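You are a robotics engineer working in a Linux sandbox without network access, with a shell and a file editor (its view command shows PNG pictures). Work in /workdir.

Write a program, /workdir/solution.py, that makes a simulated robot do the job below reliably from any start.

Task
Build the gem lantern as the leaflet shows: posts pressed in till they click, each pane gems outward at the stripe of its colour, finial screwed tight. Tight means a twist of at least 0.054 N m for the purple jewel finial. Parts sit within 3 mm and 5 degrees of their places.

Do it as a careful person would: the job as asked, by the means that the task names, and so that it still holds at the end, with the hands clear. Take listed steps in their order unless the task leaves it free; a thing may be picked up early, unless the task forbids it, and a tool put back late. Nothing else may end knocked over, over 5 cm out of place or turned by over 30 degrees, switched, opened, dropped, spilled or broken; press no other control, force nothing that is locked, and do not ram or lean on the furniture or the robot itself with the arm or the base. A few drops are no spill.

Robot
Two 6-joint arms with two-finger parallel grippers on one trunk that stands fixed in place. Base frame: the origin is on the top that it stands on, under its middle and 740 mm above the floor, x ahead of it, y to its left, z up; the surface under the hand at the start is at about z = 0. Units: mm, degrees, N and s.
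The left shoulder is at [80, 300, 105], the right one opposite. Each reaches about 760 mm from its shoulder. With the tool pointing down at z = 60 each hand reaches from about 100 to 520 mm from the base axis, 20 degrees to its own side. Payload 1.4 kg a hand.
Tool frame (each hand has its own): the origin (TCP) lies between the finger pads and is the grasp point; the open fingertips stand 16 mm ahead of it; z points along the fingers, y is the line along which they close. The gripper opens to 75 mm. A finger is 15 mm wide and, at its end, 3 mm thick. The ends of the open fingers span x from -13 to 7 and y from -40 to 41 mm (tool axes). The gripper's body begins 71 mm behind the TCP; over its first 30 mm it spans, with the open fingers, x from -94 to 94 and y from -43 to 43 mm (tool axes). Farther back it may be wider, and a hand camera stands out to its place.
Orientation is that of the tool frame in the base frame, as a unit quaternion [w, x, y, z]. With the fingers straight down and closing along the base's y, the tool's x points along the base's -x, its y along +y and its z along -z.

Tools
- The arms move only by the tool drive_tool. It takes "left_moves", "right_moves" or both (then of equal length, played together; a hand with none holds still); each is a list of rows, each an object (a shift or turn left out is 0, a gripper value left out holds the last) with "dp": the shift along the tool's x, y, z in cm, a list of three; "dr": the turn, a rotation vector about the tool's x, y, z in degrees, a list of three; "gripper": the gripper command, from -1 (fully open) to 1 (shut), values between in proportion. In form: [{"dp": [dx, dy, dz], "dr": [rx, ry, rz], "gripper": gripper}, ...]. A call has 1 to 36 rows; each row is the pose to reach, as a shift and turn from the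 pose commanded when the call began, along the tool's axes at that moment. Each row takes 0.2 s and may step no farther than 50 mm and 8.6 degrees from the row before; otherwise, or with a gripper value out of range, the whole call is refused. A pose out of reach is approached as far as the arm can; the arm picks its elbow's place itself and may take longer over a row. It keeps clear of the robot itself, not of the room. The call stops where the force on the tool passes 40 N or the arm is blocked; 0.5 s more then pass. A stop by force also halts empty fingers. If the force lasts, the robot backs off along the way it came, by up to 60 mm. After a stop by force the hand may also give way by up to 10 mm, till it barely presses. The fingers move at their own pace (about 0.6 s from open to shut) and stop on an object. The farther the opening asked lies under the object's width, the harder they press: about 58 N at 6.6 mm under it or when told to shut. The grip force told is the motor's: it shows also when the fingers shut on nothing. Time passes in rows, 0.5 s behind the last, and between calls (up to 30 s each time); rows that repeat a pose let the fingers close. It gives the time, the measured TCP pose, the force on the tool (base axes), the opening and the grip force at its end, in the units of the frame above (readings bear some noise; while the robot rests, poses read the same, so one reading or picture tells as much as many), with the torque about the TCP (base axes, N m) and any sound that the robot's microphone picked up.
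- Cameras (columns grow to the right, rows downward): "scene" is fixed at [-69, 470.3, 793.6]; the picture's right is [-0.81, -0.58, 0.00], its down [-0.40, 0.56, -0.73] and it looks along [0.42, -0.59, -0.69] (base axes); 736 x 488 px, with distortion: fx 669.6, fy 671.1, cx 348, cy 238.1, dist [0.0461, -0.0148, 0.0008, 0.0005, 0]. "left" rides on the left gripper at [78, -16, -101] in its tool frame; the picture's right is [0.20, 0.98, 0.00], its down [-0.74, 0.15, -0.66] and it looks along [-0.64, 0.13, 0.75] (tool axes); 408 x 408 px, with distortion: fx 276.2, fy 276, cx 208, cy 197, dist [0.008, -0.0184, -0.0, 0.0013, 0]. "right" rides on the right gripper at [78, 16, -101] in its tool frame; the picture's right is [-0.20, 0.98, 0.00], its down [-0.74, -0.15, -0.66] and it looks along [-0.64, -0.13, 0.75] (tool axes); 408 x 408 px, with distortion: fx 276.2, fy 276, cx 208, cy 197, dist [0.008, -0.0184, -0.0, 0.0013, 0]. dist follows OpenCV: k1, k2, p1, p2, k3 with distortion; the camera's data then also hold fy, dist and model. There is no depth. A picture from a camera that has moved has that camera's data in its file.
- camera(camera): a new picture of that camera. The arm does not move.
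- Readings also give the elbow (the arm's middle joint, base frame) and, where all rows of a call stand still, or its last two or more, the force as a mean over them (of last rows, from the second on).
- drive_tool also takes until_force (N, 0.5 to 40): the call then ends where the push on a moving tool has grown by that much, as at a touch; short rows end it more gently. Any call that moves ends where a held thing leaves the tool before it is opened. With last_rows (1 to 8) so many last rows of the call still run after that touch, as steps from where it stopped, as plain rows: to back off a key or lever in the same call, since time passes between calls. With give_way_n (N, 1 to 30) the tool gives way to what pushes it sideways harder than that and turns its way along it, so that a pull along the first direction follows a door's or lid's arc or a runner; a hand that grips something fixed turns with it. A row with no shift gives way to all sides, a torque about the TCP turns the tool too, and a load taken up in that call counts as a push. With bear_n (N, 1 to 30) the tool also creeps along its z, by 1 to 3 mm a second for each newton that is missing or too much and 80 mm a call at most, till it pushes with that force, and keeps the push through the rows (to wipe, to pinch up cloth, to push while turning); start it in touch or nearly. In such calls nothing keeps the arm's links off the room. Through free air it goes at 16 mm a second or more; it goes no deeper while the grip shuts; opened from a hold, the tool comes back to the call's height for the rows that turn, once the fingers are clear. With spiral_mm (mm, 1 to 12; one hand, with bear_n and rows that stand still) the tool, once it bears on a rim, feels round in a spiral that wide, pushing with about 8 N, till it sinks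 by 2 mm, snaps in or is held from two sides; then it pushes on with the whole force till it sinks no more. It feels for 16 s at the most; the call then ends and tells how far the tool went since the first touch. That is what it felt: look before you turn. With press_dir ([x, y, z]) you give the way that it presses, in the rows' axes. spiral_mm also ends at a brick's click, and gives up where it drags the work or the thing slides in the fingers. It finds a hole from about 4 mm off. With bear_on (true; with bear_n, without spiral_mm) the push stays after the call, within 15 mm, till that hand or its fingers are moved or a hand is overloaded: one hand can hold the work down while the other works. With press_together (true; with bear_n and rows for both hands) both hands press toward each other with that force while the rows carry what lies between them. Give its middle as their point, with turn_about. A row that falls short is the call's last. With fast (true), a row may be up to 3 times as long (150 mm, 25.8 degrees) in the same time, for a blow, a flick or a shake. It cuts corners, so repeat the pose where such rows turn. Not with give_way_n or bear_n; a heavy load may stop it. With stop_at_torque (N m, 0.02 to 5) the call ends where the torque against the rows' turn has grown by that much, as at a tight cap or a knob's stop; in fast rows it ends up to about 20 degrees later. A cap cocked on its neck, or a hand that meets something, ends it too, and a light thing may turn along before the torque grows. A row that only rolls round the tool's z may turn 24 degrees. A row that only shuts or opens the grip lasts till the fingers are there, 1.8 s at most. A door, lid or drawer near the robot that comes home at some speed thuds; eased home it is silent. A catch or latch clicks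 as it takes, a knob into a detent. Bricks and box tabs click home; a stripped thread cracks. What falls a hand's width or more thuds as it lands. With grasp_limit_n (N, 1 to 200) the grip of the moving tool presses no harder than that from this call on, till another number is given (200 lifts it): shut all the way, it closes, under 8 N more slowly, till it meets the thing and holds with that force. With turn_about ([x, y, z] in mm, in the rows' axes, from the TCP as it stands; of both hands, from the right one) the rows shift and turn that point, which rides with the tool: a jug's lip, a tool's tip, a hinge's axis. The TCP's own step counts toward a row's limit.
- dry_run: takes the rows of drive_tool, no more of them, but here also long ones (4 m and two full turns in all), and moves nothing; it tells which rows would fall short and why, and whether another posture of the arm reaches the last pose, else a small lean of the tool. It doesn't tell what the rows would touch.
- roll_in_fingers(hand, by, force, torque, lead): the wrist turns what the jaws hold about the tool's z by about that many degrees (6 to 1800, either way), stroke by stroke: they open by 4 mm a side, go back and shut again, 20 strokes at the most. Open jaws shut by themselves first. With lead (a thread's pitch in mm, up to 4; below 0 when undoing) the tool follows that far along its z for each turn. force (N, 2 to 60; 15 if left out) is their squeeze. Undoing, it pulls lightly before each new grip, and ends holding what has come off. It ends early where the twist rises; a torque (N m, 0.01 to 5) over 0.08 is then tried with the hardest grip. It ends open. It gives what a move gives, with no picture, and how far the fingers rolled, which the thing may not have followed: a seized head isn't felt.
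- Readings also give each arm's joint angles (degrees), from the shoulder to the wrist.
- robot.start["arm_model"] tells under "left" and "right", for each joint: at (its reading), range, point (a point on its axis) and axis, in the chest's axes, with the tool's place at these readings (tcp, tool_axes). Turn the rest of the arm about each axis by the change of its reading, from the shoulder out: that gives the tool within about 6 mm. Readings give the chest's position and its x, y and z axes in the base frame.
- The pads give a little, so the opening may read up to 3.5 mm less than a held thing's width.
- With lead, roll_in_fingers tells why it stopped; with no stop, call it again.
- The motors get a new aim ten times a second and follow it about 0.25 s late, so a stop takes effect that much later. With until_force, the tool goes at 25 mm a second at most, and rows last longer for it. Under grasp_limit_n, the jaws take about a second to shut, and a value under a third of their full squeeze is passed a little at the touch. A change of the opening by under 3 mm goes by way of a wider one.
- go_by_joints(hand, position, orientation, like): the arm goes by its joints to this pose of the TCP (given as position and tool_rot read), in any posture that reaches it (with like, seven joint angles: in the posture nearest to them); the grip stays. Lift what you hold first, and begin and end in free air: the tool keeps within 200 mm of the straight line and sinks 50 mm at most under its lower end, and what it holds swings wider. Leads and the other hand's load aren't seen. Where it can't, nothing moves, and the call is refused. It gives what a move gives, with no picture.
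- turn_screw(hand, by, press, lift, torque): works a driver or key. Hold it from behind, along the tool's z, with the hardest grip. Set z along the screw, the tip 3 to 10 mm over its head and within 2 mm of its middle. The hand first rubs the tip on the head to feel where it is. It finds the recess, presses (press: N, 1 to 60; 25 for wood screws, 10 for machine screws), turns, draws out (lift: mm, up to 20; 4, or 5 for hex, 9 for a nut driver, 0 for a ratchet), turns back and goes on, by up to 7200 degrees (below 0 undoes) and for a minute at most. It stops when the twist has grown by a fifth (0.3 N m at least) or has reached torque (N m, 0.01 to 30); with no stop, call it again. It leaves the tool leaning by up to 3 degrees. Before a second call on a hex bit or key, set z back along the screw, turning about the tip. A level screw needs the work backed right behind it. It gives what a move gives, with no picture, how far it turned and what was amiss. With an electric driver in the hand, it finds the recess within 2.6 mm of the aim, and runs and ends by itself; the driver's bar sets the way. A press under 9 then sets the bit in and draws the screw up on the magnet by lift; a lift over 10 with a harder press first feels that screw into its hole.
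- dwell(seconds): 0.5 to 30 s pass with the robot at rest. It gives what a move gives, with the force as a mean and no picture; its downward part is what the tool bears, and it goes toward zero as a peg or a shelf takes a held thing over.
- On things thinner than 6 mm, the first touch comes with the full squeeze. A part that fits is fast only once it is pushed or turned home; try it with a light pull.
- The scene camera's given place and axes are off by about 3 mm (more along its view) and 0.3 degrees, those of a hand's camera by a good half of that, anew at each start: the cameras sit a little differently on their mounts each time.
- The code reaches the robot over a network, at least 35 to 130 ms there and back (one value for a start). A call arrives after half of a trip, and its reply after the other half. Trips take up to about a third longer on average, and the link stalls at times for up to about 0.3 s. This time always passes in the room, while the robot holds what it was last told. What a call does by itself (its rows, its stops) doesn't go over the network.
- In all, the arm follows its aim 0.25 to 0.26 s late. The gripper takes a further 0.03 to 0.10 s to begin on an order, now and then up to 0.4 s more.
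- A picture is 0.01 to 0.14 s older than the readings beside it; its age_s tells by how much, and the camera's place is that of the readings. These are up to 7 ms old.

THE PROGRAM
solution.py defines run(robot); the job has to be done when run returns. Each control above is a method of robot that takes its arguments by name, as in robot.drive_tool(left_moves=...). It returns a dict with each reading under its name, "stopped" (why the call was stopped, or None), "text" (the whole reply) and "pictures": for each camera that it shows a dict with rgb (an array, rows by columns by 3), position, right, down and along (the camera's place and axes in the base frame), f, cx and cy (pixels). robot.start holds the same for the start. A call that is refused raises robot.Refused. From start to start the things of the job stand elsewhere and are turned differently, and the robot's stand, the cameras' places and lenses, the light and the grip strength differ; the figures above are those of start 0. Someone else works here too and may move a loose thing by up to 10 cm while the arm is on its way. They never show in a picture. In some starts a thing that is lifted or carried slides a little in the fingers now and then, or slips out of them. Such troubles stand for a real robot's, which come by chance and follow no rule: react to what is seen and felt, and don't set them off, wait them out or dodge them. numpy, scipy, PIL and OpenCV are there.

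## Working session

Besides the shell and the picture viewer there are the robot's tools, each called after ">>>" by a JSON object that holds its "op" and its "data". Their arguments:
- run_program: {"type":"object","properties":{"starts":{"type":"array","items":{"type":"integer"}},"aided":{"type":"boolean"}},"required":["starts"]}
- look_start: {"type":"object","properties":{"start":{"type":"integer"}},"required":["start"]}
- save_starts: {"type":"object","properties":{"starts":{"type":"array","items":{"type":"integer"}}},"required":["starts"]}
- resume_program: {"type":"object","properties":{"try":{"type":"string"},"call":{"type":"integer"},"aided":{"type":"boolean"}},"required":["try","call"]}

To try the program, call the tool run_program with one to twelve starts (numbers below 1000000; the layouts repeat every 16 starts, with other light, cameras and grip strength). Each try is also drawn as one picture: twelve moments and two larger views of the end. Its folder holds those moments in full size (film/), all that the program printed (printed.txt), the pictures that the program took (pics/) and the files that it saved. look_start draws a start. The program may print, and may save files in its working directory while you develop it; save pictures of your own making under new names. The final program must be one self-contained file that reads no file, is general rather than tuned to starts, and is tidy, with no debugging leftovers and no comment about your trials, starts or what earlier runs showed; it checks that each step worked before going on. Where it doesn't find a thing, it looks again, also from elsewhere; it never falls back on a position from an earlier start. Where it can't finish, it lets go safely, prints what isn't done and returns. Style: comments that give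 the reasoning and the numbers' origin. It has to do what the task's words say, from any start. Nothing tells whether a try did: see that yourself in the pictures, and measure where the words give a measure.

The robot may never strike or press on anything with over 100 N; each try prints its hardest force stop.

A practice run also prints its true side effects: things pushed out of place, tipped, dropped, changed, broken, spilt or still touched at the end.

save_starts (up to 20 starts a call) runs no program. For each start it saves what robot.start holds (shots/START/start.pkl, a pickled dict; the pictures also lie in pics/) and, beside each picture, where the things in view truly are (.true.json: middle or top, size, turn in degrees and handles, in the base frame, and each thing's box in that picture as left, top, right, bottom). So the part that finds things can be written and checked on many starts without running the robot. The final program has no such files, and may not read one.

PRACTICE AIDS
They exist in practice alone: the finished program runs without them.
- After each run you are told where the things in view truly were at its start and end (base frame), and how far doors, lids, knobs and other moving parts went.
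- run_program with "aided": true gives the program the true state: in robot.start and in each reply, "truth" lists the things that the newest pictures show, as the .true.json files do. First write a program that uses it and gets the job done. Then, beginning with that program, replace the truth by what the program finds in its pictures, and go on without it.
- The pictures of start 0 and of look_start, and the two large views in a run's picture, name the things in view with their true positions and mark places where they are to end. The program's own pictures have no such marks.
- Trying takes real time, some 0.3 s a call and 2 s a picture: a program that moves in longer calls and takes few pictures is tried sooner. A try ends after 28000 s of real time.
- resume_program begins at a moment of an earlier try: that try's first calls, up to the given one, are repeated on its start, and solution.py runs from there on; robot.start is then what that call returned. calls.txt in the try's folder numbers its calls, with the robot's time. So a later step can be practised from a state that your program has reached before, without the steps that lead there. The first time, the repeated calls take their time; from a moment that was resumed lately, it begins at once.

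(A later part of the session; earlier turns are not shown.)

```bash
cd /workdir && cat src/30_vision.py src/40_world.py
```

```text
# ---------------------------------------------------------------- pictures

class Picture:
    """One picture with its lens."""

    def __init__(self, camera, data):
        self.camera = camera
        self.rgb = np.asarray(data["rgb"])
        self.size = np.array(self.rgb.shape[1::-1])
        self.focal = np.array([data["f"], data.get("fy", data["f"])])
        self.centre = np.array([data["cx"], data["cy"]])
        self.lens = np.array(data.get("dist", np.zeros(5)), float)
        u, _, vt = np.linalg.svd(np.array([data["right"], data["down"], data["along"]]).T)
        self.told = shift(data["position"])
        self.told[:3, :3] = u @ vt
        self.smooth = cv2.GaussianBlur(self.rgb.astype(np.float32), (0, 0), 0.7)
        self.tone = log_colour(self.smooth)

    def pixel(self, points):
        """Where points given in the camera's frame appear."""
        xy = points[..., :2] / np.maximum(points[..., 2:], 1.0)
        x, y = xy[..., 0], xy[..., 1]
        k1, k2, p1, p2, k3 = self.lens
        r2 = np.minimum(x * x + y * y, 2.0)
        radial = 1 + r2 * (k1 + r2 * (k2 + r2 * k3))
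        xy2 = np.clip(2 * x * y, -2, 2)
        skew = np.stack([p1 * xy2 + p2 * (r2 + np.minimum(2 * x * x, 4)),
                         p2 * xy2 + p1 * (r2 + np.minimum(2 * y * y, 4))], -1)
        return self.centre + self.focal * (xy * radial[..., None] + skew)

    def rays(self, pixels):
        """Directions in the camera's frame, scaled to a depth of 1."""
        pixels = np.asarray(pixels, float).reshape(-1, 2)
        rays = np.c_[(pixels - self.centre) / self.focal, np.ones(len(pixels))]
        for _ in range(3):
            rays[:, :2] += (pixels - self.pixel(rays)) / self.focal
        return rays

    def holds(self, pixels, margin=3):
        return ((pixels >= margin) & (pixels <= self.size - 1 - margin)).all(-1)


def sample(image, pixels):
    """Image values at a 2-D array of pixel positions."""
    return cv2.remap(image, pixels.astype(np.float32), None, cv2.INTER_LINEAR,
                     borderMode=cv2.BORDER_REPLICATE)


def cast(scene, eye, rays):
    """What each ray meets first in a list of (shape, pose): distance, body, solid, face, paint."""
    depth = np.full(len(rays), np.inf)
    met = np.full((len(rays), 4), -1)
    met[:, 3] = PAINTS.index("room")
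    length2 = (rays**2).sum(1)
    for body, (shape, pose) in enumerate(scene):
        origin, local = (eye - at(pose)) @ pose[:3, :3], rays @ pose[:3, :3]
        for number, solid in enumerate(shape.solids):
            toward = solid.middle - origin
            near = np.flatnonzero(toward @ toward - (local @ toward)**2 / length2 < solid.radius**2)
            if not len(near):
                continue
            rate = local[near] @ solid.planes[:, :3].T + 1e-12
            reach = -(solid.planes[:, :3] @ origin + solid.planes[:, 3]) / rate
            entries = np.where(rate < 0, reach, -np.inf)
            entry = entries.max(1)
            hit = ((entry < np.where(rate > 0, reach, np.inf).min(1)) & (entry > 0)
                   & (entry < depth[near]))
            depth[near[hit]] = entry[hit]
            met[near[hit]] = (body, number, 0, solid.paint)
            met[near[hit], 2] = entries.argmax(1)[hit]
    return depth, met


class Edges:
    """The edges that one body of a scene should show, and the steps in the picture near them."""

    MISS = 0.08  # weight of "this edge does not show" against a clear step's weight of 1

    def __init__(self, picture, camera, scene, body):
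        shape, pose = scene[body]
        self.picture = picture
        sight = carry(inv(pose), at(camera)) - shape.point
        first, second = (sight * shape.first).sum(1) > 0, (sight * shape.second).sum(1) > 0
        sharp = (shape.first * shape.second).sum(1) < 0.85
        to_camera = inv(camera) @ pose
        local = carry(to_camera, shape.point)
        pixel = picture.pixel(local)
        along = picture.pixel(carry(to_camera, shape.point + shape.along)) - pixel
        stride = np.ceil(3.5 / np.maximum(norm(along) * shape.spacing, 0.05)).astype(int)
        keep = np.flatnonzero(((first != second) | (first & sharp)) & (local[:, 2] > 25)
                              & picture.holds(pixel) & (np.arange(len(local)) % stride == 0))
        across = unit(along[keep]) @ np.array([[0, 1], [-1, 0]])
        sides = np.vstack([pixel[keep] - 1.3 * across, pixel[keep] + 1.3 * across, pixel[keep]])
        depth, met = cast(scene, at(camera), picture.rays(sides) @ camera[:3, :3].T)
        before, after, _ = np.split(met, 3)
        own = [(side[:, 0] == body) & (side[:, 1] == shape.solid[keep]) for side in (before, after)]
        robot = PAINTS.index("robot")
        shows = ((own[0] | own[1]) & (before != after).any(1)
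                 & (np.split(depth, 3)[2] > local[keep, 2] - 0.6)
                 & (before[:, 3] != robot) & (after[:, 3] != robot))
        keep = keep[shows]
        self.count = len(keep)
        self.pixel, self.across = pixel[keep], across[shows]
        self.change = PAINT_TONE[after[shows, 3]] - PAINT_TONE[before[shows, 3]]
        self.clear = norm(self.change) > 0.5
        # Pixels across the edge for each mm of shift and each degree of turn about the middle.
        points = carry(pose, shape.point[keep])
        push = np.stack([((picture.pixel(carry(inv(camera), points + 0.1 * axis)) - self.pixel)
                          * self.across).sum(1) / 0.1 for axis in np.eye(3)], 1)
        self.centre = carry(pose, shape.middle)
        self.rate = np.c_[push, np.radians(np.cross(points - self.centre, push))]
        # Points of one edge share its error of about 0.3 px and 0.15 mm, so each counts for less.
        mates = np.bincount(shape.line[keep], minlength=1)[shape.line[keep]]
        self.variance = 0.3**2 + (0.3**2 + (0.15 * norm(push))**2) * (1 + mates) / 2
        self.vote = np.where(self.clear, 1.0, 0.6) / np.sqrt(1 + mates / 4)
        self.offset = self.strength = None

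    def search(self, span):
        """Finds the best steps in colour within span pixels to both sides of each point."""
        steps = np.arange(-span - 2, span + 2.01, 0.5)
        line = self.pixel[:, None] + steps[None, :, None] * self.across[:, None]
        aside = (self.across @ np.array([[0, 1], [-1, 0]]))[:, None]
        colours = sum(sample(self.picture.smooth, line + k * aside) for k in (-1.2, 0, 1.2)) / 3
        slope = norm(colours[:, 4:-2] - colours[:, 2:-4])
        tone = log_colour(colours)
        change = (tone[:, 6:] - tone[:, :-6])[:, 1:-1]
        agree = np.maximum((unit(change) * unit(self.change)[:, None]).sum(2), 0)
        wanted = np.minimum(0.45 * norm(self.change), 0.5)[:, None] + 1e-6
        strength = np.where(self.clear[:, None], np.minimum(norm(change) / wanted, 1) * agree**2,
                            np.clip(norm(change) / 0.15 - 0.2, 0, 0.8))
        low, peak, high = slope[:, :-2], slope[:, 1:-1], slope[:, 2:]
        strength *= (peak > low) & (peak >= high) & self.picture.holds(line[:, 4:-4], 1)
        offset = steps[4:-4] + 0.25 * (high - low) / np.maximum(2 * peak - low - high, 1e-3)
        best = np.argsort(-strength, axis=1)[:, :3 + int(span / 6)]
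        self.strength = np.take_along_axis(strength, best, 1)
        self.offset = np.clip(np.take_along_axis(offset, best, 1), -99, 99)

    def _kernel(self, moves, blur):
        miss = self.offset - (moves @ self.rate.T)[..., None]
        return self.strength * np.exp(-0.5 * np.minimum((miss / blur)**2, 40))

    def score(self, moves, blur):
        return np.log1p(self._kernel(moves, blur).max(-1) / self.MISS) @ self.vote

    def share(self, move):
        """The part of the edges that the picture shows where this move puts them."""
        found = self._kernel(move, 0.9).max(-1) > 0.2
        return float(found @ self.vote / self.vote.sum())

    def evidence(self, move, blur):
        """Normal equations for the move, each step weighted by how near this move comes to it."""
        kernel = self._kernel(move, blur)
        weight = kernel / (self.MISS + kernel.sum(1, keepdims=True)) / self.variance[:, None]
        weight /= max(1.0, blur)**2
        return (self.rate.T * weight.sum(1)) @ self.rate, self.rate.T @ (weight * self.offset).sum(1)

    def best_move(self, mean, spread, wide):
        """The most likely move under a normal prior. A wide search starts from many draws."""
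        stiffness = np.linalg.inv(spread + 1e-8 * np.eye(6))
        starts, blurs = [np.zeros(6)], [1.2, 0.8, 0.6, 0.6]
        if wide:
            doubt = np.sqrt(((self.rate @ spread) * self.rate).sum(1))
            self.search(int(np.clip(3 * np.percentile(doubt, 80), 5, 70)))
            blur = np.clip(np.median(doubt) / 3.5, 1.2, 6)
            draws = np.random.default_rng(0).multivariate_normal(mean, 1.3 * spread, 900,
                                                                 check_valid="ignore")
            scores = np.hstack([self.score(some, blur) for some in np.split(draws, 9)])
            starts += list(draws[np.argsort(-scores)[:12]])
            blurs = list(np.geomspace(blur, 0.6, 9))
        else:
            self.search(5)
        moves = []
        for move in starts:
            for blur in blurs:
                information, pull = self.evidence(move, blur)
                move = np.linalg.solve(information + stiffness, pull + stiffness @ mean)
            moves.append(move)
        return max(moves, key=lambda move: self.score(move, 0.9)
                   - 0.5 * (move - mean) @ stiffness @ (move - mean))


# ---------------------------------------------------------------- what is where

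class Part:
    """A loose piece. Its pose is kept relative to the board, a hand, or the part it stands on."""

    def __init__(self, name, kind, shape):
        self.name, self.kind, self.shape = name, kind, shape
        self.anchor = None
        self.hand = None
        self.base = None
        self.built = False
        self.hint = None  # the spot at which to look first once it is lost


View = collections.namedtuple("View", "picture camera scene")


class World:
    """A Kalman filter over the errors of arms and cameras and over the places of the parts.

    The readings are some degrees off, mostly by constant joint offsets. Every picture that shows
    the board refines these errors; parts are then measured in the same picture.
    """

    # Standard deviations: mm and degrees for poses, degrees for joints.
    PRIORS = {"foot": [25, 25, 8, 0.8, 0.8, 0.5], "offset": [0.5, 1, 1.5, 4, 2, 3],
              "sag": [0, 0.3, 0.5, 0.5, 0.6, 0], "play": [0.1, 0.04, 0.04, 0.08, 0.08, 0.08],
              "mount": [1.2, 1.2, 2.5, 0.25, 0.25, 0.25]}
    SCENE_PRIOR = [6, 6, 8, 0.5, 0.5, 0.5]

    def __init__(self, robot):
        self.robot = robot
        # The robot's base frame in the board's frame. Until the plinth is seen, the robot is taken
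        # to stand as near to the side wall as its foot plates allow.
        self.stand = shift(-300, WALL_Y + 420, 0)
        self.plinth = Part("plinth", "plinth", PLINTH)
        self.candle = Part("candle", "candle", CANDLE)
        self.posts = [Part(f"post {k + 1}", "post", POST) for k in range(4)]
        self.panes = {c: Part(c + " pane", "pane", pane_shape(c)) for c in STRIPE_YAW}
        self.roof = Part("roof", "roof", ROOF)
        self.finial = Part("finial", "finial", FINIAL)
        self.leaflet = Part("leaflet", "leaflet", LEAFLET)
        self.parts = [self.plinth, self.candle, *self.posts, *self.panes.values(), self.roof,
                      self.finial, self.leaflet]
        names = ["scene", *itertools.product(HANDS, self.PRIORS), *self.parts]
        self.slot = {name: np.arange(6 * k, 6 * k + 6) for k, name in enumerate(names)}
        self.state = np.zeros(6 * len(names))
        self.spread = np.zeros((len(self.state),) * 2)
        self.told, self.joints, self.width, self.mount = {}, {}, {}, {}
        self.reply = None
        self.hear(robot.start)
        self._reset("scene", self.SCENE_PRIOR)
        for hand in HANDS:
            self.mount[hand] = inv(self.told[hand]) @ Picture(hand, robot.start["pictures"][hand]).told
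            for name, sigma in self.PRIORS.items():
                self._reset((hand, name), sigma)
            # However far the hand is turned from its reading, its tip is only millimetres off.
            rates = self._rates(lambda state, hand=hand: self.tool(hand, state),
                                self._arm_slots(hand), at(self.told[hand]))[:3]
            gain = self.spread @ rates.T
            self.spread -= gain @ np.linalg.solve(rates @ gain + 9.0**2 * np.eye(3), gain.T)

    def hear(self, reply):
        """Takes in the readings of a reply."""
        self.reply = reply
        for hand in HANDS:
            w, x, y, z = reply[hand + "_tool_rot"]
            self.told[hand] = shift(reply[hand + "_position"])
            self.told[hand][:3, :3] = Rotation.from_quat([x, y, z, w]).as_matrix()
            self.joints[hand] = np.delete(np.array(reply[hand + "_joint angles"], float), 2)
            self._refine_joints(hand, self.told[hand])
            self.width[hand] = reply[hand + "_width"]
        return reply

    def _refine_joints(self, hand, told):
        # Joint readings are rounded to 0.1 degrees (0.7 mm at the hand); poses are finer.
        joints = inverse(hand, told)
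        if np.abs(joints - self.joints[hand]).max() < 2:
            self.joints[hand] = joints

    def _reset(self, name, sigma):
        slot = self.slot[name]
        self.state[slot] = self.spread[slot, :] = self.spread[:, slot] = 0
        self.loosen(name, sigma)

    def loosen(self, name, sigma):
        """Admits that something may have changed by about this much."""
        self.spread[self.slot[name], self.slot[name]] += np.square(sigma)

    def moved(self, hand, strained=False):
        """Joint play is new after each move; links also bend while the hand presses."""
        self._reset((hand, "play"), np.array(self.PRIORS["play"]) * (4 if strained else 1))
        self.loosen((hand, "offset"), [0.01] * 6)

    def _arm_slots(self, hand):
        return np.hstack([self.slot[hand, name] for name in self.PRIORS])

    def _joint_error(self, hand, joints, state):
        offset, sag, play = (state[self.slot[hand, name]] for name in ("offset", "sag", "play"))
        lean = np.zeros(np.shape(joints))
        lean[..., 1:4] = np.cumsum(joints[..., 1:4], -1)
        lean[..., 4] = joints[..., 4] - 90
        return offset + play + sag * np.sin(np.radians(lean))

    def _foot(self, hand, state):
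        return self.stand @ pivot(ARM_FOOT * [1, SIDE[hand], 0], nudge(state[self.slot[hand, "foot"]]))

    def links(self, hand, joints=None, state=None):
        """True link frames at these joint readings."""
        state = self.state if state is None else state
        joints = self.joints[hand] if joints is None else np.asarray(joints, float)
        foot = self._foot(hand, state)
        return [foot @ frame
                for frame in link_frames(hand, joints + self._joint_error(hand, joints, state))]

    def tool(self, hand, state=None):
        return self.links(hand, None, state)[-1]

    def joints_for(self, hand, tool):
        """The joint readings at which the tool truly stands at a pose (or a stack of them)."""
        true = inverse(hand, inv(self._foot(hand, self.state)) @ tool)
        first = true - self._joint_error(hand, true, self.state)
        return true - self._joint_error(hand, first, self.state)

    def camera(self, picture, state=None):
        state = self.state if state is None else state
        if picture.camera == "scene":
            return self.stand @ picture.told @ nudge(state[self.slot["scene"]])
        hand = picture.camera
        return self.tool(hand, state) @ self.mount[hand] @ nudge(state[self.slot[hand, "mount"]])

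    def pose(self, part, state=None):
        """A part's pose in the board's frame; None stands for the board."""
        if part is None:
            return np.eye(4)
        state = self.state if state is None else state
        own = nudge(state[self.slot[part]])
        if part.hand:
            return self.tool(part.hand, state) @ own @ part.anchor
        return self.pose(part.base, state) @ pivot(at(part.anchor), own) @ part.anchor

    def grasp(self, part):
        """The tool's pose in the frame of the part that it holds."""
        return inv(self.pose(part)) @ self.tool(part.hand)

    def put(self, part, pose, sigma, base=None):
        """Believes a part to rest at a pose; sigma is along and about the axes of its base."""
        part.anchor, part.hand, part.base = inv(self.pose(base)) @ pose, None, base
        self._reset(part, sigma)

    def attach(self, part, hand, grasp, sigma):
        """Believes a part to be held; sigma is along and about the tool's axes."""
        part.anchor, part.hand, part.base = inv(grasp), hand, None
        self._reset(part, sigma)

    def forget(self, part):
        part.anchor = part.hand = part.base = None

    def known(self):
        return [part for part in self.parts if part.anchor is not None]

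    def _rates(self, pose_at, slots, centre):
        """How a pose moves (mm at the centre, degrees) for each unit of the state."""
        rates = np.zeros((6, len(self.state)))
        back = inv(pose_at(self.state))
        for index in slots:
            if self.spread[index, index] > 0:
                state = self.state.copy()
                state[index] += 0.01
                change = pose_at(state) @ back
                rates[:3, index] = (carry(change, centre) - centre) / 0.01
                rates[3:, index] = np.degrees(change[[2, 0, 1], [1, 2, 0]]) / 0.01
        return rates

    def scene(self, camera):
        """Shapes and poses of the board, the known parts, and the robot as it may hide them."""
        scene = [(BOARD, np.eye(4))] + [(part.shape, self.pose(part)) for part in self.known()]
        scene.append((STAND, self.stand))
        for hand in HANDS:
            frames = self.links(hand)
            scene += [(FINGER_MASK[side], frames[-1] @ shift(0, side * self.width[hand] / 2, 0))
                      for side in (-1, 1)] + [(PALM_MASK, frames[-1])]
            scene += list(zip(LINK_MASKS[:2] if hand == camera else LINK_MASKS, frames))
            if hand != camera:
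                scene.append((WRIST_MASK, frames[-1]))
        return scene

    def measure(self, picture, part=None, least=0.55):
        """Matches a part (or the board) to a picture.

        Returns the share of its expected edges that were found, or None if too few are in view.
        The estimate changes only where that share is at least `least`.
        """
        body = 0 if part is None else 1 + self.known().index(part)
        slots = [self.slot["scene"] if picture.camera == "scene" else self._arm_slots(picture.camera)]
        link = part
        while link:
            slots += [self.slot[link]] + ([self._arm_slots(link.hand)] if link.hand else [])
            link = link.base
        prior = self.state.copy()
        for step in range(4):
            camera = self.camera(picture)
            edges = Edges(picture, camera, self.scene(picture.camera), body)
            if edges.count < 12:
                self.state = prior
                return None

            def seen(state, camera=camera):
                return camera @ inv(self.camera(picture, state)) @ self.pose(part, state)

            rates = self._rates(seen, np.unique(np.hstack(slots)), edges.centre)
            spread = rates @ self.spread @ rates.T
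            mean = rates @ (prior - self.state)
            move = edges.best_move(mean, spread, wide=step == 0)
            information, pull = edges.evidence(move, 0.6)
            gain = self.spread @ rates.T @ np.linalg.inv(np.eye(6) + information @ spread)
            self.state = prior + gain @ (pull - information @ mean)
            if np.abs(edges.rate @ move).max() < 1.0:
                break
        share = edges.share(move)
        if share >= least:
            self.spread = self.spread - gain @ information @ rates @ self.spread
            self.spread = (self.spread + self.spread.T) / 2
        else:
            self.state = prior
        return share

    def track(self, picture, part):
        """Like measure, but the part may also have been nudged, or have slid in the fingers."""
        before = self.state.copy(), self.spread.copy()
        share = self.measure(picture, part)
        if share is None or share > 0.92:
            return share
        unmoved = self.state, self.spread
        self.state, self.spread = before
        if part is self.plinth:
            self.loosen(part, [10, 10, 0, 0, 0, 5])
        else:
            self.loosen(part, [4, 0.2, 6, 0.4, 5, 0.5] if part.hand else [6, 6, 1.5, 2, 2, 8])
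        moved = self.measure(picture, part) or 0
        if moved >= max(share + 0.1, 0.65):
            return moved
        self.state, self.spread = unmoved
        return share

    def snap(self, camera):
        """A new picture."""
        picture = Picture(camera, self.robot.camera(camera=camera)["pictures"][camera])
        if camera == "scene":
            self.loosen("scene", [0.2, 0.2, 0.2, 0.01, 0.01, 0.01])
        else:
            self._refine_joints(camera, picture.told @ inv(self.mount[camera]))
        return picture

    def look(self, camera):
        """A new picture, with the camera's place corrected by the plinth and the board in it."""
        picture = self.snap(camera)
        self.track(picture, self.plinth)
        self.measure(picture)
        if self.roof.built:
            self.measure(picture, self.roof)
        return picture

    def view(self, picture):
        """A picture with its camera's pose and what it should show, to be used later on."""
        return View(picture, self.camera(picture), self.scene(picture.camera))
```

```bash
cd /workdir && cat src/50_room.py src/60_arm.py src/70_find.py
```

```text
# ---------------------------------------------------------------- keeping clear

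FULL_OPEN = 75.0
TUCKED = np.array([0.0, -40, 95, 70, 90, 0])  # hand high and drawn back
ASIDE = -30.0  # heading of an arm that is out of the way
PAD = 8.0  # the pads bear this far ahead of the TCP, halfway to the fingertips


def hold(point, yaw, pitch):
    """Tool poses with the pads at a point: yawed, and leaning forward from straight down."""
    return shift(point) @ yawed(yaw) @ about(1, 180.0 - np.asarray(pitch)) @ shift(0, 0, -PAD)


def parked(world, hand, heading=ASIDE):
    """Joint angles of the tucked arm, swung as far toward a heading as the side wall allows."""
    for angle in np.linspace(heading, 0, 7):
        joints = np.r_[angle, TUCKED[1:]]
        if min(at(frame)[1] for frame in world.links(hand, joints)) > WALL_Y + 115:
            break
    return joints


def hand_balls(hand, width):
    """The gripper, wrist and camera as rows of x, y, z and radius in the tool's frame."""
    corners = finger_corners(1)[1::4]
    balls = []
    for z in (16, 10, 3, -5, -14, -23, -32, -42, -52, -62, -71):
        back, thick = (np.interp(-z, -corners[:, 2], corners[:, k]) for k in (0, 1))
        xs = np.linspace(back, 7, int((7 - back) / 9) + 2)
        outline = [(x, thick) for x in xs] + [(x, y) for x in (back, 7) for y in (0, thick / 2)]
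        balls += [(x, side * (width / 2 + y), z, 0) for x, y in outline for side in (-1, 1)]
    balls += [(x, y, -80, 14) for x in np.linspace(-84, -3, 5) for y in (-32, -11, 11, 32)]
    balls += [(-44, 0, z, r) for z, r in ((-110, 40), (-140, 34), (-170, 40))]
    balls += [(x, -SIDE[hand] * (x + 44) / 8, -112, 8) for x in range(-10, 75, 12)]
    balls += [(86, -SIDE[hand] * 18, -111, 21)]
    return np.array(balls, float)


def outline_balls(shape):
    """A held part as points along its edges."""
    points = np.vstack([shape.corners, shape.point[::4]])
    points = np.unique(points.round(), axis=0)
    points = points[np.unique((points / 5).round(), axis=0, return_index=True)[1]]
    return np.c_[points, np.zeros(len(points))]


POST_BOX = block((-9, 9), (-9, 9), (0, POST_HEIGHT), "black")
ARM_BASE = lathe(8, [(48, -105), (48, 40)], "robot")
# Household things stand beyond the board's left end; the arms stay above them.
ROOM = [block((-170, 380), (430, 680), (0, 110), "room"),
        block((-900, 900), (WALL_Y - 500, WALL_Y), (0, 1500), "room"),
        block((WALL_X, WALL_X + 500), (-900, 1500), (0, 1500), "room")]
ELBOW_BALLS = np.array([[0, 0, 0, 50.0], [-55, 0, 14, 45]])
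WRIST_BALLS = np.array([[0, 0, 0, 45.0], [-35, 0, WRIST_LINK, 42],
                        *([-72, y, WRIST_LINK + z, 16] for y in (-20, 20) for z in (-20, 20))])


class Obstacles:
    """What one hand must not touch, as the world is believed to be now."""

    def __init__(self, world, hand, ignore=(), other_parked=False):
        self.world, self.hand = world, hand
        solids = [(solid, np.eye(4)) for solid in BOARD.solids + ROOM]
        solids += [(solid, world.stand) for solid in STAND.solids]
        solids += [(ARM_BASE, world.links(side)[0]) for side in HANDS]
        for part in world.known():
            if part not in ignore and part.hand != hand:
                own = {"post": [POST_BOX], "plinth": PLINTH.solids[:1]}.get(part.kind, part.shape.solids)
                solids += [(solid, world.pose(part)) for solid in own]
        frames = world.links(OTHER[hand], parked(world, OTHER[hand]) if other_parked else None)
        for shape, pose in [*zip(LINK_MASKS[1:], frames[1:]), (WRIST_MASK, frames[-1]),
                            (PALM_MASK, frames[-1]), (PALM_MASK, frames[-1] @ shift(0, 0, 65))]:
            solids += [(solid, pose) for solid in shape.solids]
        self.solids = []
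        for solid, pose in solids:
            corners = carry(pose, solid.corners)
            self.solids.append((solid.planes @ inv(pose), corners.min(0), corners.max(0)))

    def gap(self, poses, balls, enough=40.0):
        """For each pose, the least distance from these balls to anything (up to `enough`)."""
        points, radii = carry(poses, balls[:, :3]), balls[:, 3]
        gaps = np.minimum((points[..., 2] - radii).min(1), enough)
        low, high = (points - radii[:, None]).min(1), (points + radii[:, None]).max(1)
        for planes, box_low, box_high in self.solids:
            near = np.maximum(box_low - high, low - box_high).max(1) < gaps
            if near.any():
                distance = (points[near] @ planes[:, :3].T + planes[:, 3]).max(2) - radii
                gaps[near] = np.minimum(gaps[near], distance.min(1))
        return gaps

    def hand_gap(self, joints, width):
        """For each row of joint angles, the hand's least distance to things or to its own arm.

        The latter counts threefold, since it is known much better.
        """
        frames = self.world.links(self.hand, joints)
        balls = hand_balls(self.hand, width)
        gaps = np.min([self.gap(frames[-1], balls), self.gap(frames[3], WRIST_BALLS),
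                       self.gap(frames[2], ELBOW_BALLS)], 0)
        balls = balls[balls[:, 2] > -120]
        for frame, length, girth in ((frames[1], UPPER_ARM, 38), (frames[2], FOREARM - 60, 40)):
            local = carry(inv(frame) @ frames[-1], balls[:, :3])
            local[..., 2] -= np.clip(local[..., 2], 0, length)
            gaps = np.minimum(gaps, 3 * ((norm(local) - balls[:, 3]).min(1) - girth))
        return gaps


# ---------------------------------------------------------------- moving an arm

class Stuck(Exception):
    """A step could not be done."""


class Lost(Exception):
    """A part is not where it was believed to be."""

    def __init__(self, part):
        super().__init__(f"lost the {part.name}")
        self.part = part


# N m per degree, from pressing a fingertip on the plinth: a stiff shoulder and a soft wrist.
JOINT_STIFFNESS = np.radians([400, 400, 400, 10, 10, 10])
MM_PER_DEGREE = np.array([7, 7, 6, 4, 3, 2.5])  # roughly how far each joint moves the hand


def eased(count):
    """Fractions of the way for `count` rows that start and end slowly."""
    return (1 - np.cos(np.linspace(0, np.pi, count + 1)[1:])) / 2


def joint_path(corners):
    """Joint angles through some corners, about 9 mm of the hand's way apart, and that way."""
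    corners = np.array(corners)
    run = np.r_[0, np.cumsum(norm(np.diff(corners, axis=0) * MM_PER_DEGREE) + 1e-6)]
    along = np.linspace(0, run[-1], int(run[-1] / 9) + 3)
    return np.stack([np.interp(along, run, column) for column in corners.T], 1), along


def raised(joints, by):
    """A posture with the hand higher up, by about 5 mm for each unit."""
    return np.clip(joints - by * np.array([0, 0.8, 0.1, 0.3, 0, 0]), *(JOINT_RANGE + [3, -3]).T)


class Arm:
    """Moves one hand to true poses, by way of the errors that the world has learned."""

    def __init__(self, world, hand):
        self.world, self.hand = world, hand
        self.aim = world.told[hand]  # the commanded pose, from which rows count
        self.heard = ""

    def pose(self):
        return self.world.tool(self.hand)

    def width(self):
        return self.world.width[self.hand]

    def load(self):
        return next((part for part in self.world.parts if part.hand == self.hand), None)

    def force(self):
        reply = self.world.reply
        force = reply.get(self.hand + "_mean force", reply[self.hand + "_contact_force"])
        return self.world.stand[:3, :3] @ force

    def drive(self, aims, width=None, touching=False, **options):
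        """Sends commanded poses as rows; returns why it was stopped, if it was.

        In free air the command is taken to be where the hand came to rest, so that the next move
        also makes up for what friction held back. While touching, the two differ on purpose.
        """
        stopped = None
        for first in range(0, len(aims), 36):
            steps = inv(self.aim) @ np.array(aims[first:first + 36])
            rows = [{"dp": (at(step) / 10).tolist(), "dr": rotvec(step).tolist()} for step in steps]
            if width is not None:
                rows[0]["gripper"] = float(np.clip(1 - 2 * width / FULL_OPEN, -1, 1))
            reply = self.world.hear(self.world.robot.drive_tool(**{self.hand + "_moves": rows}, **options))
            self.heard += str(reply.get("heard", ""))
            stopped = reply["stopped"]
            self.aim = self.aim @ steps[-1]
            if stopped:
                break
        self.world.moved(self.hand, touching)
        if stopped or not touching:
            self.relax()
        if self.load() and self.width() < GRIPS[self.load().kind].width * 0.6:
            raise Lost(self.load())
        if stopped and not touching:
            raise Stuck(f"the {self.hand} hand was stopped on its way")
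        return stopped

    def relax(self):
        self.aim = self.world.told[self.hand]

    def grip(self, width, squeeze=None, touching=False, rows=3):
        options = {} if squeeze is None else {"grasp_limit_n": squeeze}
        self.drive([self.aim] * rows, width, touching, **options)

    def aim_for(self, pose, force=(0, 0, 0), point=None, torque=(0, 0, 0)):
        """The command that puts the tool at a true pose while it exerts a force at a point."""
        joints = self.world.joints_for(self.hand, pose)
        if joint_room(joints) < -1:
            raise Stuck(f"the {self.hand} hand can't reach {at(pose).round()}")
        frames = self.world.links(self.hand, joints)
        point = at(pose) if point is None else point
        mirror = -SIDE[self.hand]
        axes = ((2, mirror), (1, 1), (1, 1), (1, 1), (0, mirror), (2, mirror))
        effort = [sign * frame[:3, axis] @ (np.cross(point - at(frame), force) / 1000 + torque)
                  for frame, (axis, sign) in zip(frames, axes)]
        return forward(self.hand, joints + effort / JOINT_STIFFNESS)

    def reachable(self, pose):
        """The pose, tipped outward about the fingertips as far as it takes to get that high."""
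        tip = carry(pose, [0, 0, 2 * PAD])
        axis = unit(np.cross(tip - at(self.world.links(self.hand)[0]), UP))
        for angle in range(0, 40, 2):
            tipped = pivot(tip, turn(axis * angle)) @ pose
            if joint_room(self.world.joints_for(self.hand, tipped)) > 0.5:
                return tipped
        return pose

    def rows_to(self, goal, step, start=None):
        """Commands along a straight line, about `step` mm a row at the most."""
        start = self.aim if start is None else start
        way, spin = at(goal) - at(start), rotvec(goal @ inv(start))
        count = int(max(norm(way) / step, norm(spin) / 7.5) * np.pi / 2) + 1
        return [shift(way * t) @ pivot(at(start), turn(spin * t)) @ start for t in eased(count)]

    def line(self, pose, step=18.0, width=None, touching=False, **options):
        """Moves straight to a pose and rests there for two rows, for a steady picture and force."""
        rows = self.rows_to(self.aim_for(pose), step)
        return self.drive(rows + rows[-1:] * 2, width, touching, **options)

    def settle(self, pose, point=(0, 0, 0), within=0.35):
        """Repeats a move in free air until friction leaves a point of the tool close enough."""
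        for _ in range(4):
            self.line(pose)
            if norm(carry(self.pose(), point) - carry(pose, point)) < within:
                break

    def route(self, goal, width):
        """The first of some ever higher ways through joint space that keeps clear."""
        start = self.world.joints[self.hand]
        obstacles = Obstacles(self.world, self.hand)
        part = self.load()

        def gaps(path):
            gap = obstacles.hand_gap(path, width)
            if part:
                poses = self.world.links(self.hand, path)[-1] @ inv(self.world.grasp(part))
                gap = np.minimum(gap, obstacles.gap(poses, outline_balls(part.shape)))
            return gap

        ends = gaps(np.array([start, goal]))
        options = [[]]
        for by in (5, 10, 16, 24, 34):
            options += [[raised((start + goal) / 2, by)], [raised(start, by), raised(goal, by)]]
        options += [[raised(start, by), np.r_[start[0], TUCKED[1:]], np.r_[goal[0], TUCKED[1:]],
                     raised(goal, by)] for by in (0, 12)]
        best = None
        for vias in options:
            path, along = joint_path([start, *vias, goal])
            # 20 mm all along, except that the way has to begin and end as near to things as it does.
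            wanted = np.minimum(20, np.minimum(ends[0] - 2 + along / 12,
                                               ends[1] - 2 + along[::-1] / 12))
            gap = gaps(path)
            spare = (gap - wanted).min()
            if best is None or spare > best[0]:
                best = spare, path, gap.min()
            if spare >= 0:
                break
        if ends[1] < 0 or best[2] < min(3, ends.min() - 2):
            raise Stuck(f"the {self.hand} hand finds no clear way")
        return best[1]

    def travel(self, goal, width=None):
        """Goes through free air to a true pose or to joint angles."""
        if np.ndim(goal) == 2:
            goal = inverse(self.hand, self.aim_for(goal))
        return self.follow(self.route(goal, max(self.width(), width or 0)), width)

    def follow(self, path, width=None):
        """Plays a way through joint space as rows that speed up and slow down gently."""
        poses = forward(self.hand, path)
        steps = inv(poses[:-1]) @ poses[1:]
        rows = np.r_[0, np.cumsum(np.max([norm(at(steps)) / 32, norm(rotvec(steps)) / 7,
                                          np.abs(np.diff(path, axis=0)).max(1) / 10], 0) + 1e-6)]
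        speeds = np.r_[0.3, 0.65, np.ones(max(int(rows[-1]) - 1, 0)), 0.7, 0.4, 0.15]
        marks = np.cumsum(speeds) / speeds.sum() * rows[-1]
        aims = list(forward(self.hand, np.stack([np.interp(marks, rows, c) for c in path.T], 1)))
        return self.drive(aims + aims[-1:] * 2, width)

    def park(self, heading=ASIDE):
        joints = parked(self.world, self.hand, heading)
        if np.abs(self.world.joints[self.hand] - joints).max() > 3:
            self.travel(joints)


# ---------------------------------------------------------------- finding things

def grid(*axes):
    """All combinations of some lists of values, one flat array for each list."""
    return [values.ravel() for values in np.meshgrid(*axes, indexing="ij")]


def top_view(picture, camera, xs, ys, height):
    """The picture's log colours on a level plane, and where the picture covers that plane."""
    points = np.stack(np.broadcast_arrays(xs[:, None], ys[None, :], float(height)), -1)
    local = carry(inv(camera), points)
    pixels = picture.pixel(local)
    return sample(picture.tone, pixels), picture.holds(pixels) & (local[..., 2] > 30), points


def plinth_in(picture, camera):
    """The plinth's pose in the camera's parent frame, from the pattern of its four stripes."""
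    cell = 3.0
    xs, ys = np.arange(-400, 400, cell), np.arange(-800, 500, cell)
    tone, covered, _ = top_view(picture, camera, xs, ys, PLINTH_TOP)
    hue = tone[..., 1:] - cv2.blur(tone[..., 1:], (61, 61)) / 2
    maps = {}
    for colour in STRIPE_YAW:
        own = PAINT_TONE[PAINTS.index(colour), 1:] - [0.04, 0.1]
        likeness = np.clip(hue @ own / (own @ own) * 2 - 0.5, 0, 1) * (unit(hue) @ unit(own) > 0.85)
        maps[colour] = (likeness * covered).astype(np.float32)
    grid = np.stack(np.meshgrid(*[np.arange(-30, 31) * cell] * 2, indexing="ij"), -1)
    best = (0.0, None)
    for yaw in range(0, 360, 6):
        total = 0
        for colour, side in STRIPE_YAW.items():
            u, v = np.moveaxis(np.abs(grid @ yawed(yaw + side)[:2, :2] - [57, 0]), -1, 0)
            stripe, around = (u < 7) & (v < 30), (u < 16) & (v < 42)
            kernel = stripe / stripe.sum() - (around & ~stripe) / (around & ~stripe).sum()
            total = total + np.maximum(cv2.filter2D(maps[colour], -1, kernel), 0)
        i, j = np.unravel_index(total.argmax(), total.shape)
        if total[i, j] > best[0]:
            best = total[i, j], shift(xs[i], ys[j], PLINTH_TOP) @ yawed(yaw)
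    return best[1] if best[0] > 1.3 else None


# For each kind of part: the radius of the patch that it makes from above, and its attitudes at rest.
# A lying finial rests on its girdle, or on girdle and collar.
PATCH = {"candle": 19, "post": 16, "pane": 38, "roof": 58, "finial": 11}
ATTITUDES = {"candle": [(0, [0]), (90, range(0, 360, 24))],
             "post": [(0, range(0, 90, 30)), (90, range(0, 360, 15))],
             "pane": [(90, range(0, 180, 15)), (-90, range(0, 180, 15))],
             "roof": [(0, range(0, 90, 15))],
             "finial": [(0, [0, 22]), (72, range(0, 360, 30)), (90, range(0, 360, 30))]}


def ring_mean(values, weights, inner, outer):
    """The weighted mean between two radii round each cell, and the mean weight there."""
    span = np.arange(-int(outer), int(outer) + 1)
    radius = np.hypot(*np.meshgrid(span, span))
    ring = ((radius >= inner) & (radius <= outer)).astype(np.float32)
    total, weight = (cv2.filter2D(image.astype(np.float32), -1, ring / ring.sum(),
                                  borderType=cv2.BORDER_CONSTANT) for image in (values * weights, weights))
    return total / np.maximum(weight, 0.01), weight


def patches_in(view, part, nearest):
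    """Places where bare table or board should be, but something of a part's colour and size is.

    The search begins at x = nearest. The clearest patches come first.
    """
    picture, camera, scene = view
    cell = 3.0
    radius = PATCH[part.kind] / cell
    tone, covered, points = top_view(picture, camera, np.arange(nearest, 330, cell),
                                     np.arange(WALL_Y, 480, cell), 25)
    expected = np.full(covered.shape, -1)
    expected[covered] = cast(scene, at(camera), points[covered] - at(camera))[1][:, 3]
    bare, odd, tint = np.zeros(covered.shape, bool), np.zeros_like(tone), np.zeros(3)
    for paint in map(PAINTS.index, ("room", "wood")):
        area = ndimage.binary_erosion(expected == paint)
        if area.sum() > 4 * np.pi * radius**2 + 500:
            usual = np.median(tone[area], 0)
            odd[area], tint = tone[area] - usual, usual - PAINT_TONE[paint]
        else:
            odd[area] = tone[area] - tint - PAINT_TONE[paint]
        bare |= area
    # Shadows and grain are wider than the part, so a wide median takes them out.
    coarse = cv2.medianBlur(np.clip(odd * 100 + 128, 0, 255).astype(np.uint8), 2 * int(3 * radius) + 1)
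    unusual = np.clip(norm((odd - (coarse - 128.0) / 100) / [0.09, 0.04, 0.045]) - 1, 0, 1)
    alike = 0
    for paint in {solid.paint for solid in part.shape.solids if solid.radius > 14}:
        leeway = 0.07 + 0.3 * norm(PAINT_TONE[paint, 1:])
        distance = norm((tone - tint - PAINT_TONE[paint]) / [0.45, leeway, leeway])
        alike = np.maximum(alike, np.clip(2.3 - distance, 0, 1))
    inside, seen = ring_mean(unusual * alike, bare, 0, radius)
    around, free = ring_mean(unusual * alike, bare, 1.6 * radius, 2.8 * radius)
    strength = (inside - 1.5 * around) * np.sqrt(np.maximum(seen, 0)) * (0.7 + 0.3 * free)
    patches = []
    while strength.max() > 0.22 and len(patches) < 6:
        patches.append(points[np.unravel_index(strength.argmax(), strength.shape)])
        strength[norm(points - patches[-1]) < 40 + PATCH[part.kind]] = 0
    return patches


def over_board(points):
    """How far points lie inside the board's outline; negative outside."""
    x, y = points[..., 0], points[..., 1]
    return np.min([x - BOARD_X[0], BOARD_X[1] - x, y - BOARD_Y[0], BOARD_Y[1] - y], 0)


def resting(shape, pose):
    """The pose, raised or lowered until the shape touches the table or the board."""
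    points = carry(pose, np.vstack([shape.point, shape.corners]))
    return shift(0, 0, (BOARD_TOP * (over_board(points) > 0) - points[:, 2]).max()) @ pose


def guesses_at(part, eye, patch):
    """Poses in which a part may rest so that its middle is seen in line with a patch."""
    shape, guesses = part.shape, []
    inward = [over_board(patch + step) - over_board(patch) for step in np.eye(3)]
    on_edge = abs(over_board(patch)) < PATCH[part.kind] + 15
    floors = (0, BOARD_TOP) if on_edge else (BOARD_TOP * (over_board(patch) > 0),)
    for tilt, yaws in ATTITUDES[part.kind]:
        stances = [(np.eye(4), floor) for floor in floors]
        if on_edge and tilt == 0:
            # Half on the board and half on the table, it leans away from the board.
            lean = np.degrees(BOARD_TOP / (1.4 * PATCH[part.kind]))
            stances.append((turn(np.cross(inward, UP) * lean), 0))
        for (lean, floor), yaw in itertools.product(stances, yaws):
            pose = lean @ yawed(yaw) @ about(1, tilt) @ shift(-shape.bulk)
            height = floor - carry(pose, shape.corners)[:, 2].min()
            guesses.append(shift(eye + (patch - eye) * (eye[2] - height) / (eye - patch)[2]) @ pose)
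    return guesses


Fit = collections.namedtuple("Fit", "merit share pose")


def fit(view, shape, pose, sigma):
    """Fits a shape to one view, from a guess that is off by about sigma (mm and degrees)."""
    spread, total = np.diag(np.square(sigma)).astype(float), np.zeros(6)
    for step in range(3):
        edges = Edges(view.picture, view.camera, [(shape, pose), *view.scene], 0)
        if edges.count < 8:
            return Fit(0, 0, pose)
        move = edges.best_move(-total, spread, wide=step == 0)
        total += move
        pose = shift(move[:3]) @ pivot(edges.centre, turn(move[3:])) @ pose
    # An edge that is found scores up to 2.6; about 1 comes about by chance.
    merit = edges.score(move, 0.9) - edges.vote.sum() - 0.5 * np.sum((total / np.maximum(sigma, 0.01))**2)
    return Fit(merit, edges.share(move), pose)


def ranked(fits):
    return sorted(fits, key=lambda one: -one.merit)


def fits_at(view, part, patch):
    """How well each attitude of a part explains a patch, the best first."""
    sigma = [3 + PATCH[part.kind] / 4] * 2 + [1, 3, 3, 8]
    return ranked(fit(view, part.shape, guess, sigma) for guess in guesses_at(part, at(view.camera), patch))


def face_hue(view, pose):
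    """The colour of a pane's gems, as a direction, weighted by how much of them shows."""
    ys, zs = grid(np.linspace(-24, 24, 9), np.linspace(28, 90, 9))
    points = carry(pose, np.c_[np.full(len(ys), 3.0), ys, zs])
    pixels = view.picture.pixel(carry(inv(view.camera), points))
    shows = (cast(view.scene, at(view.camera), points - at(view.camera))[0] > 1) & view.picture.holds(pixels)
    hues = sample(view.picture.tone, pixels[None])[0, :, 1:] - PAINT_TONE[PAINTS.index("white"), 1:]
    return shows @ hues / len(shows)
```

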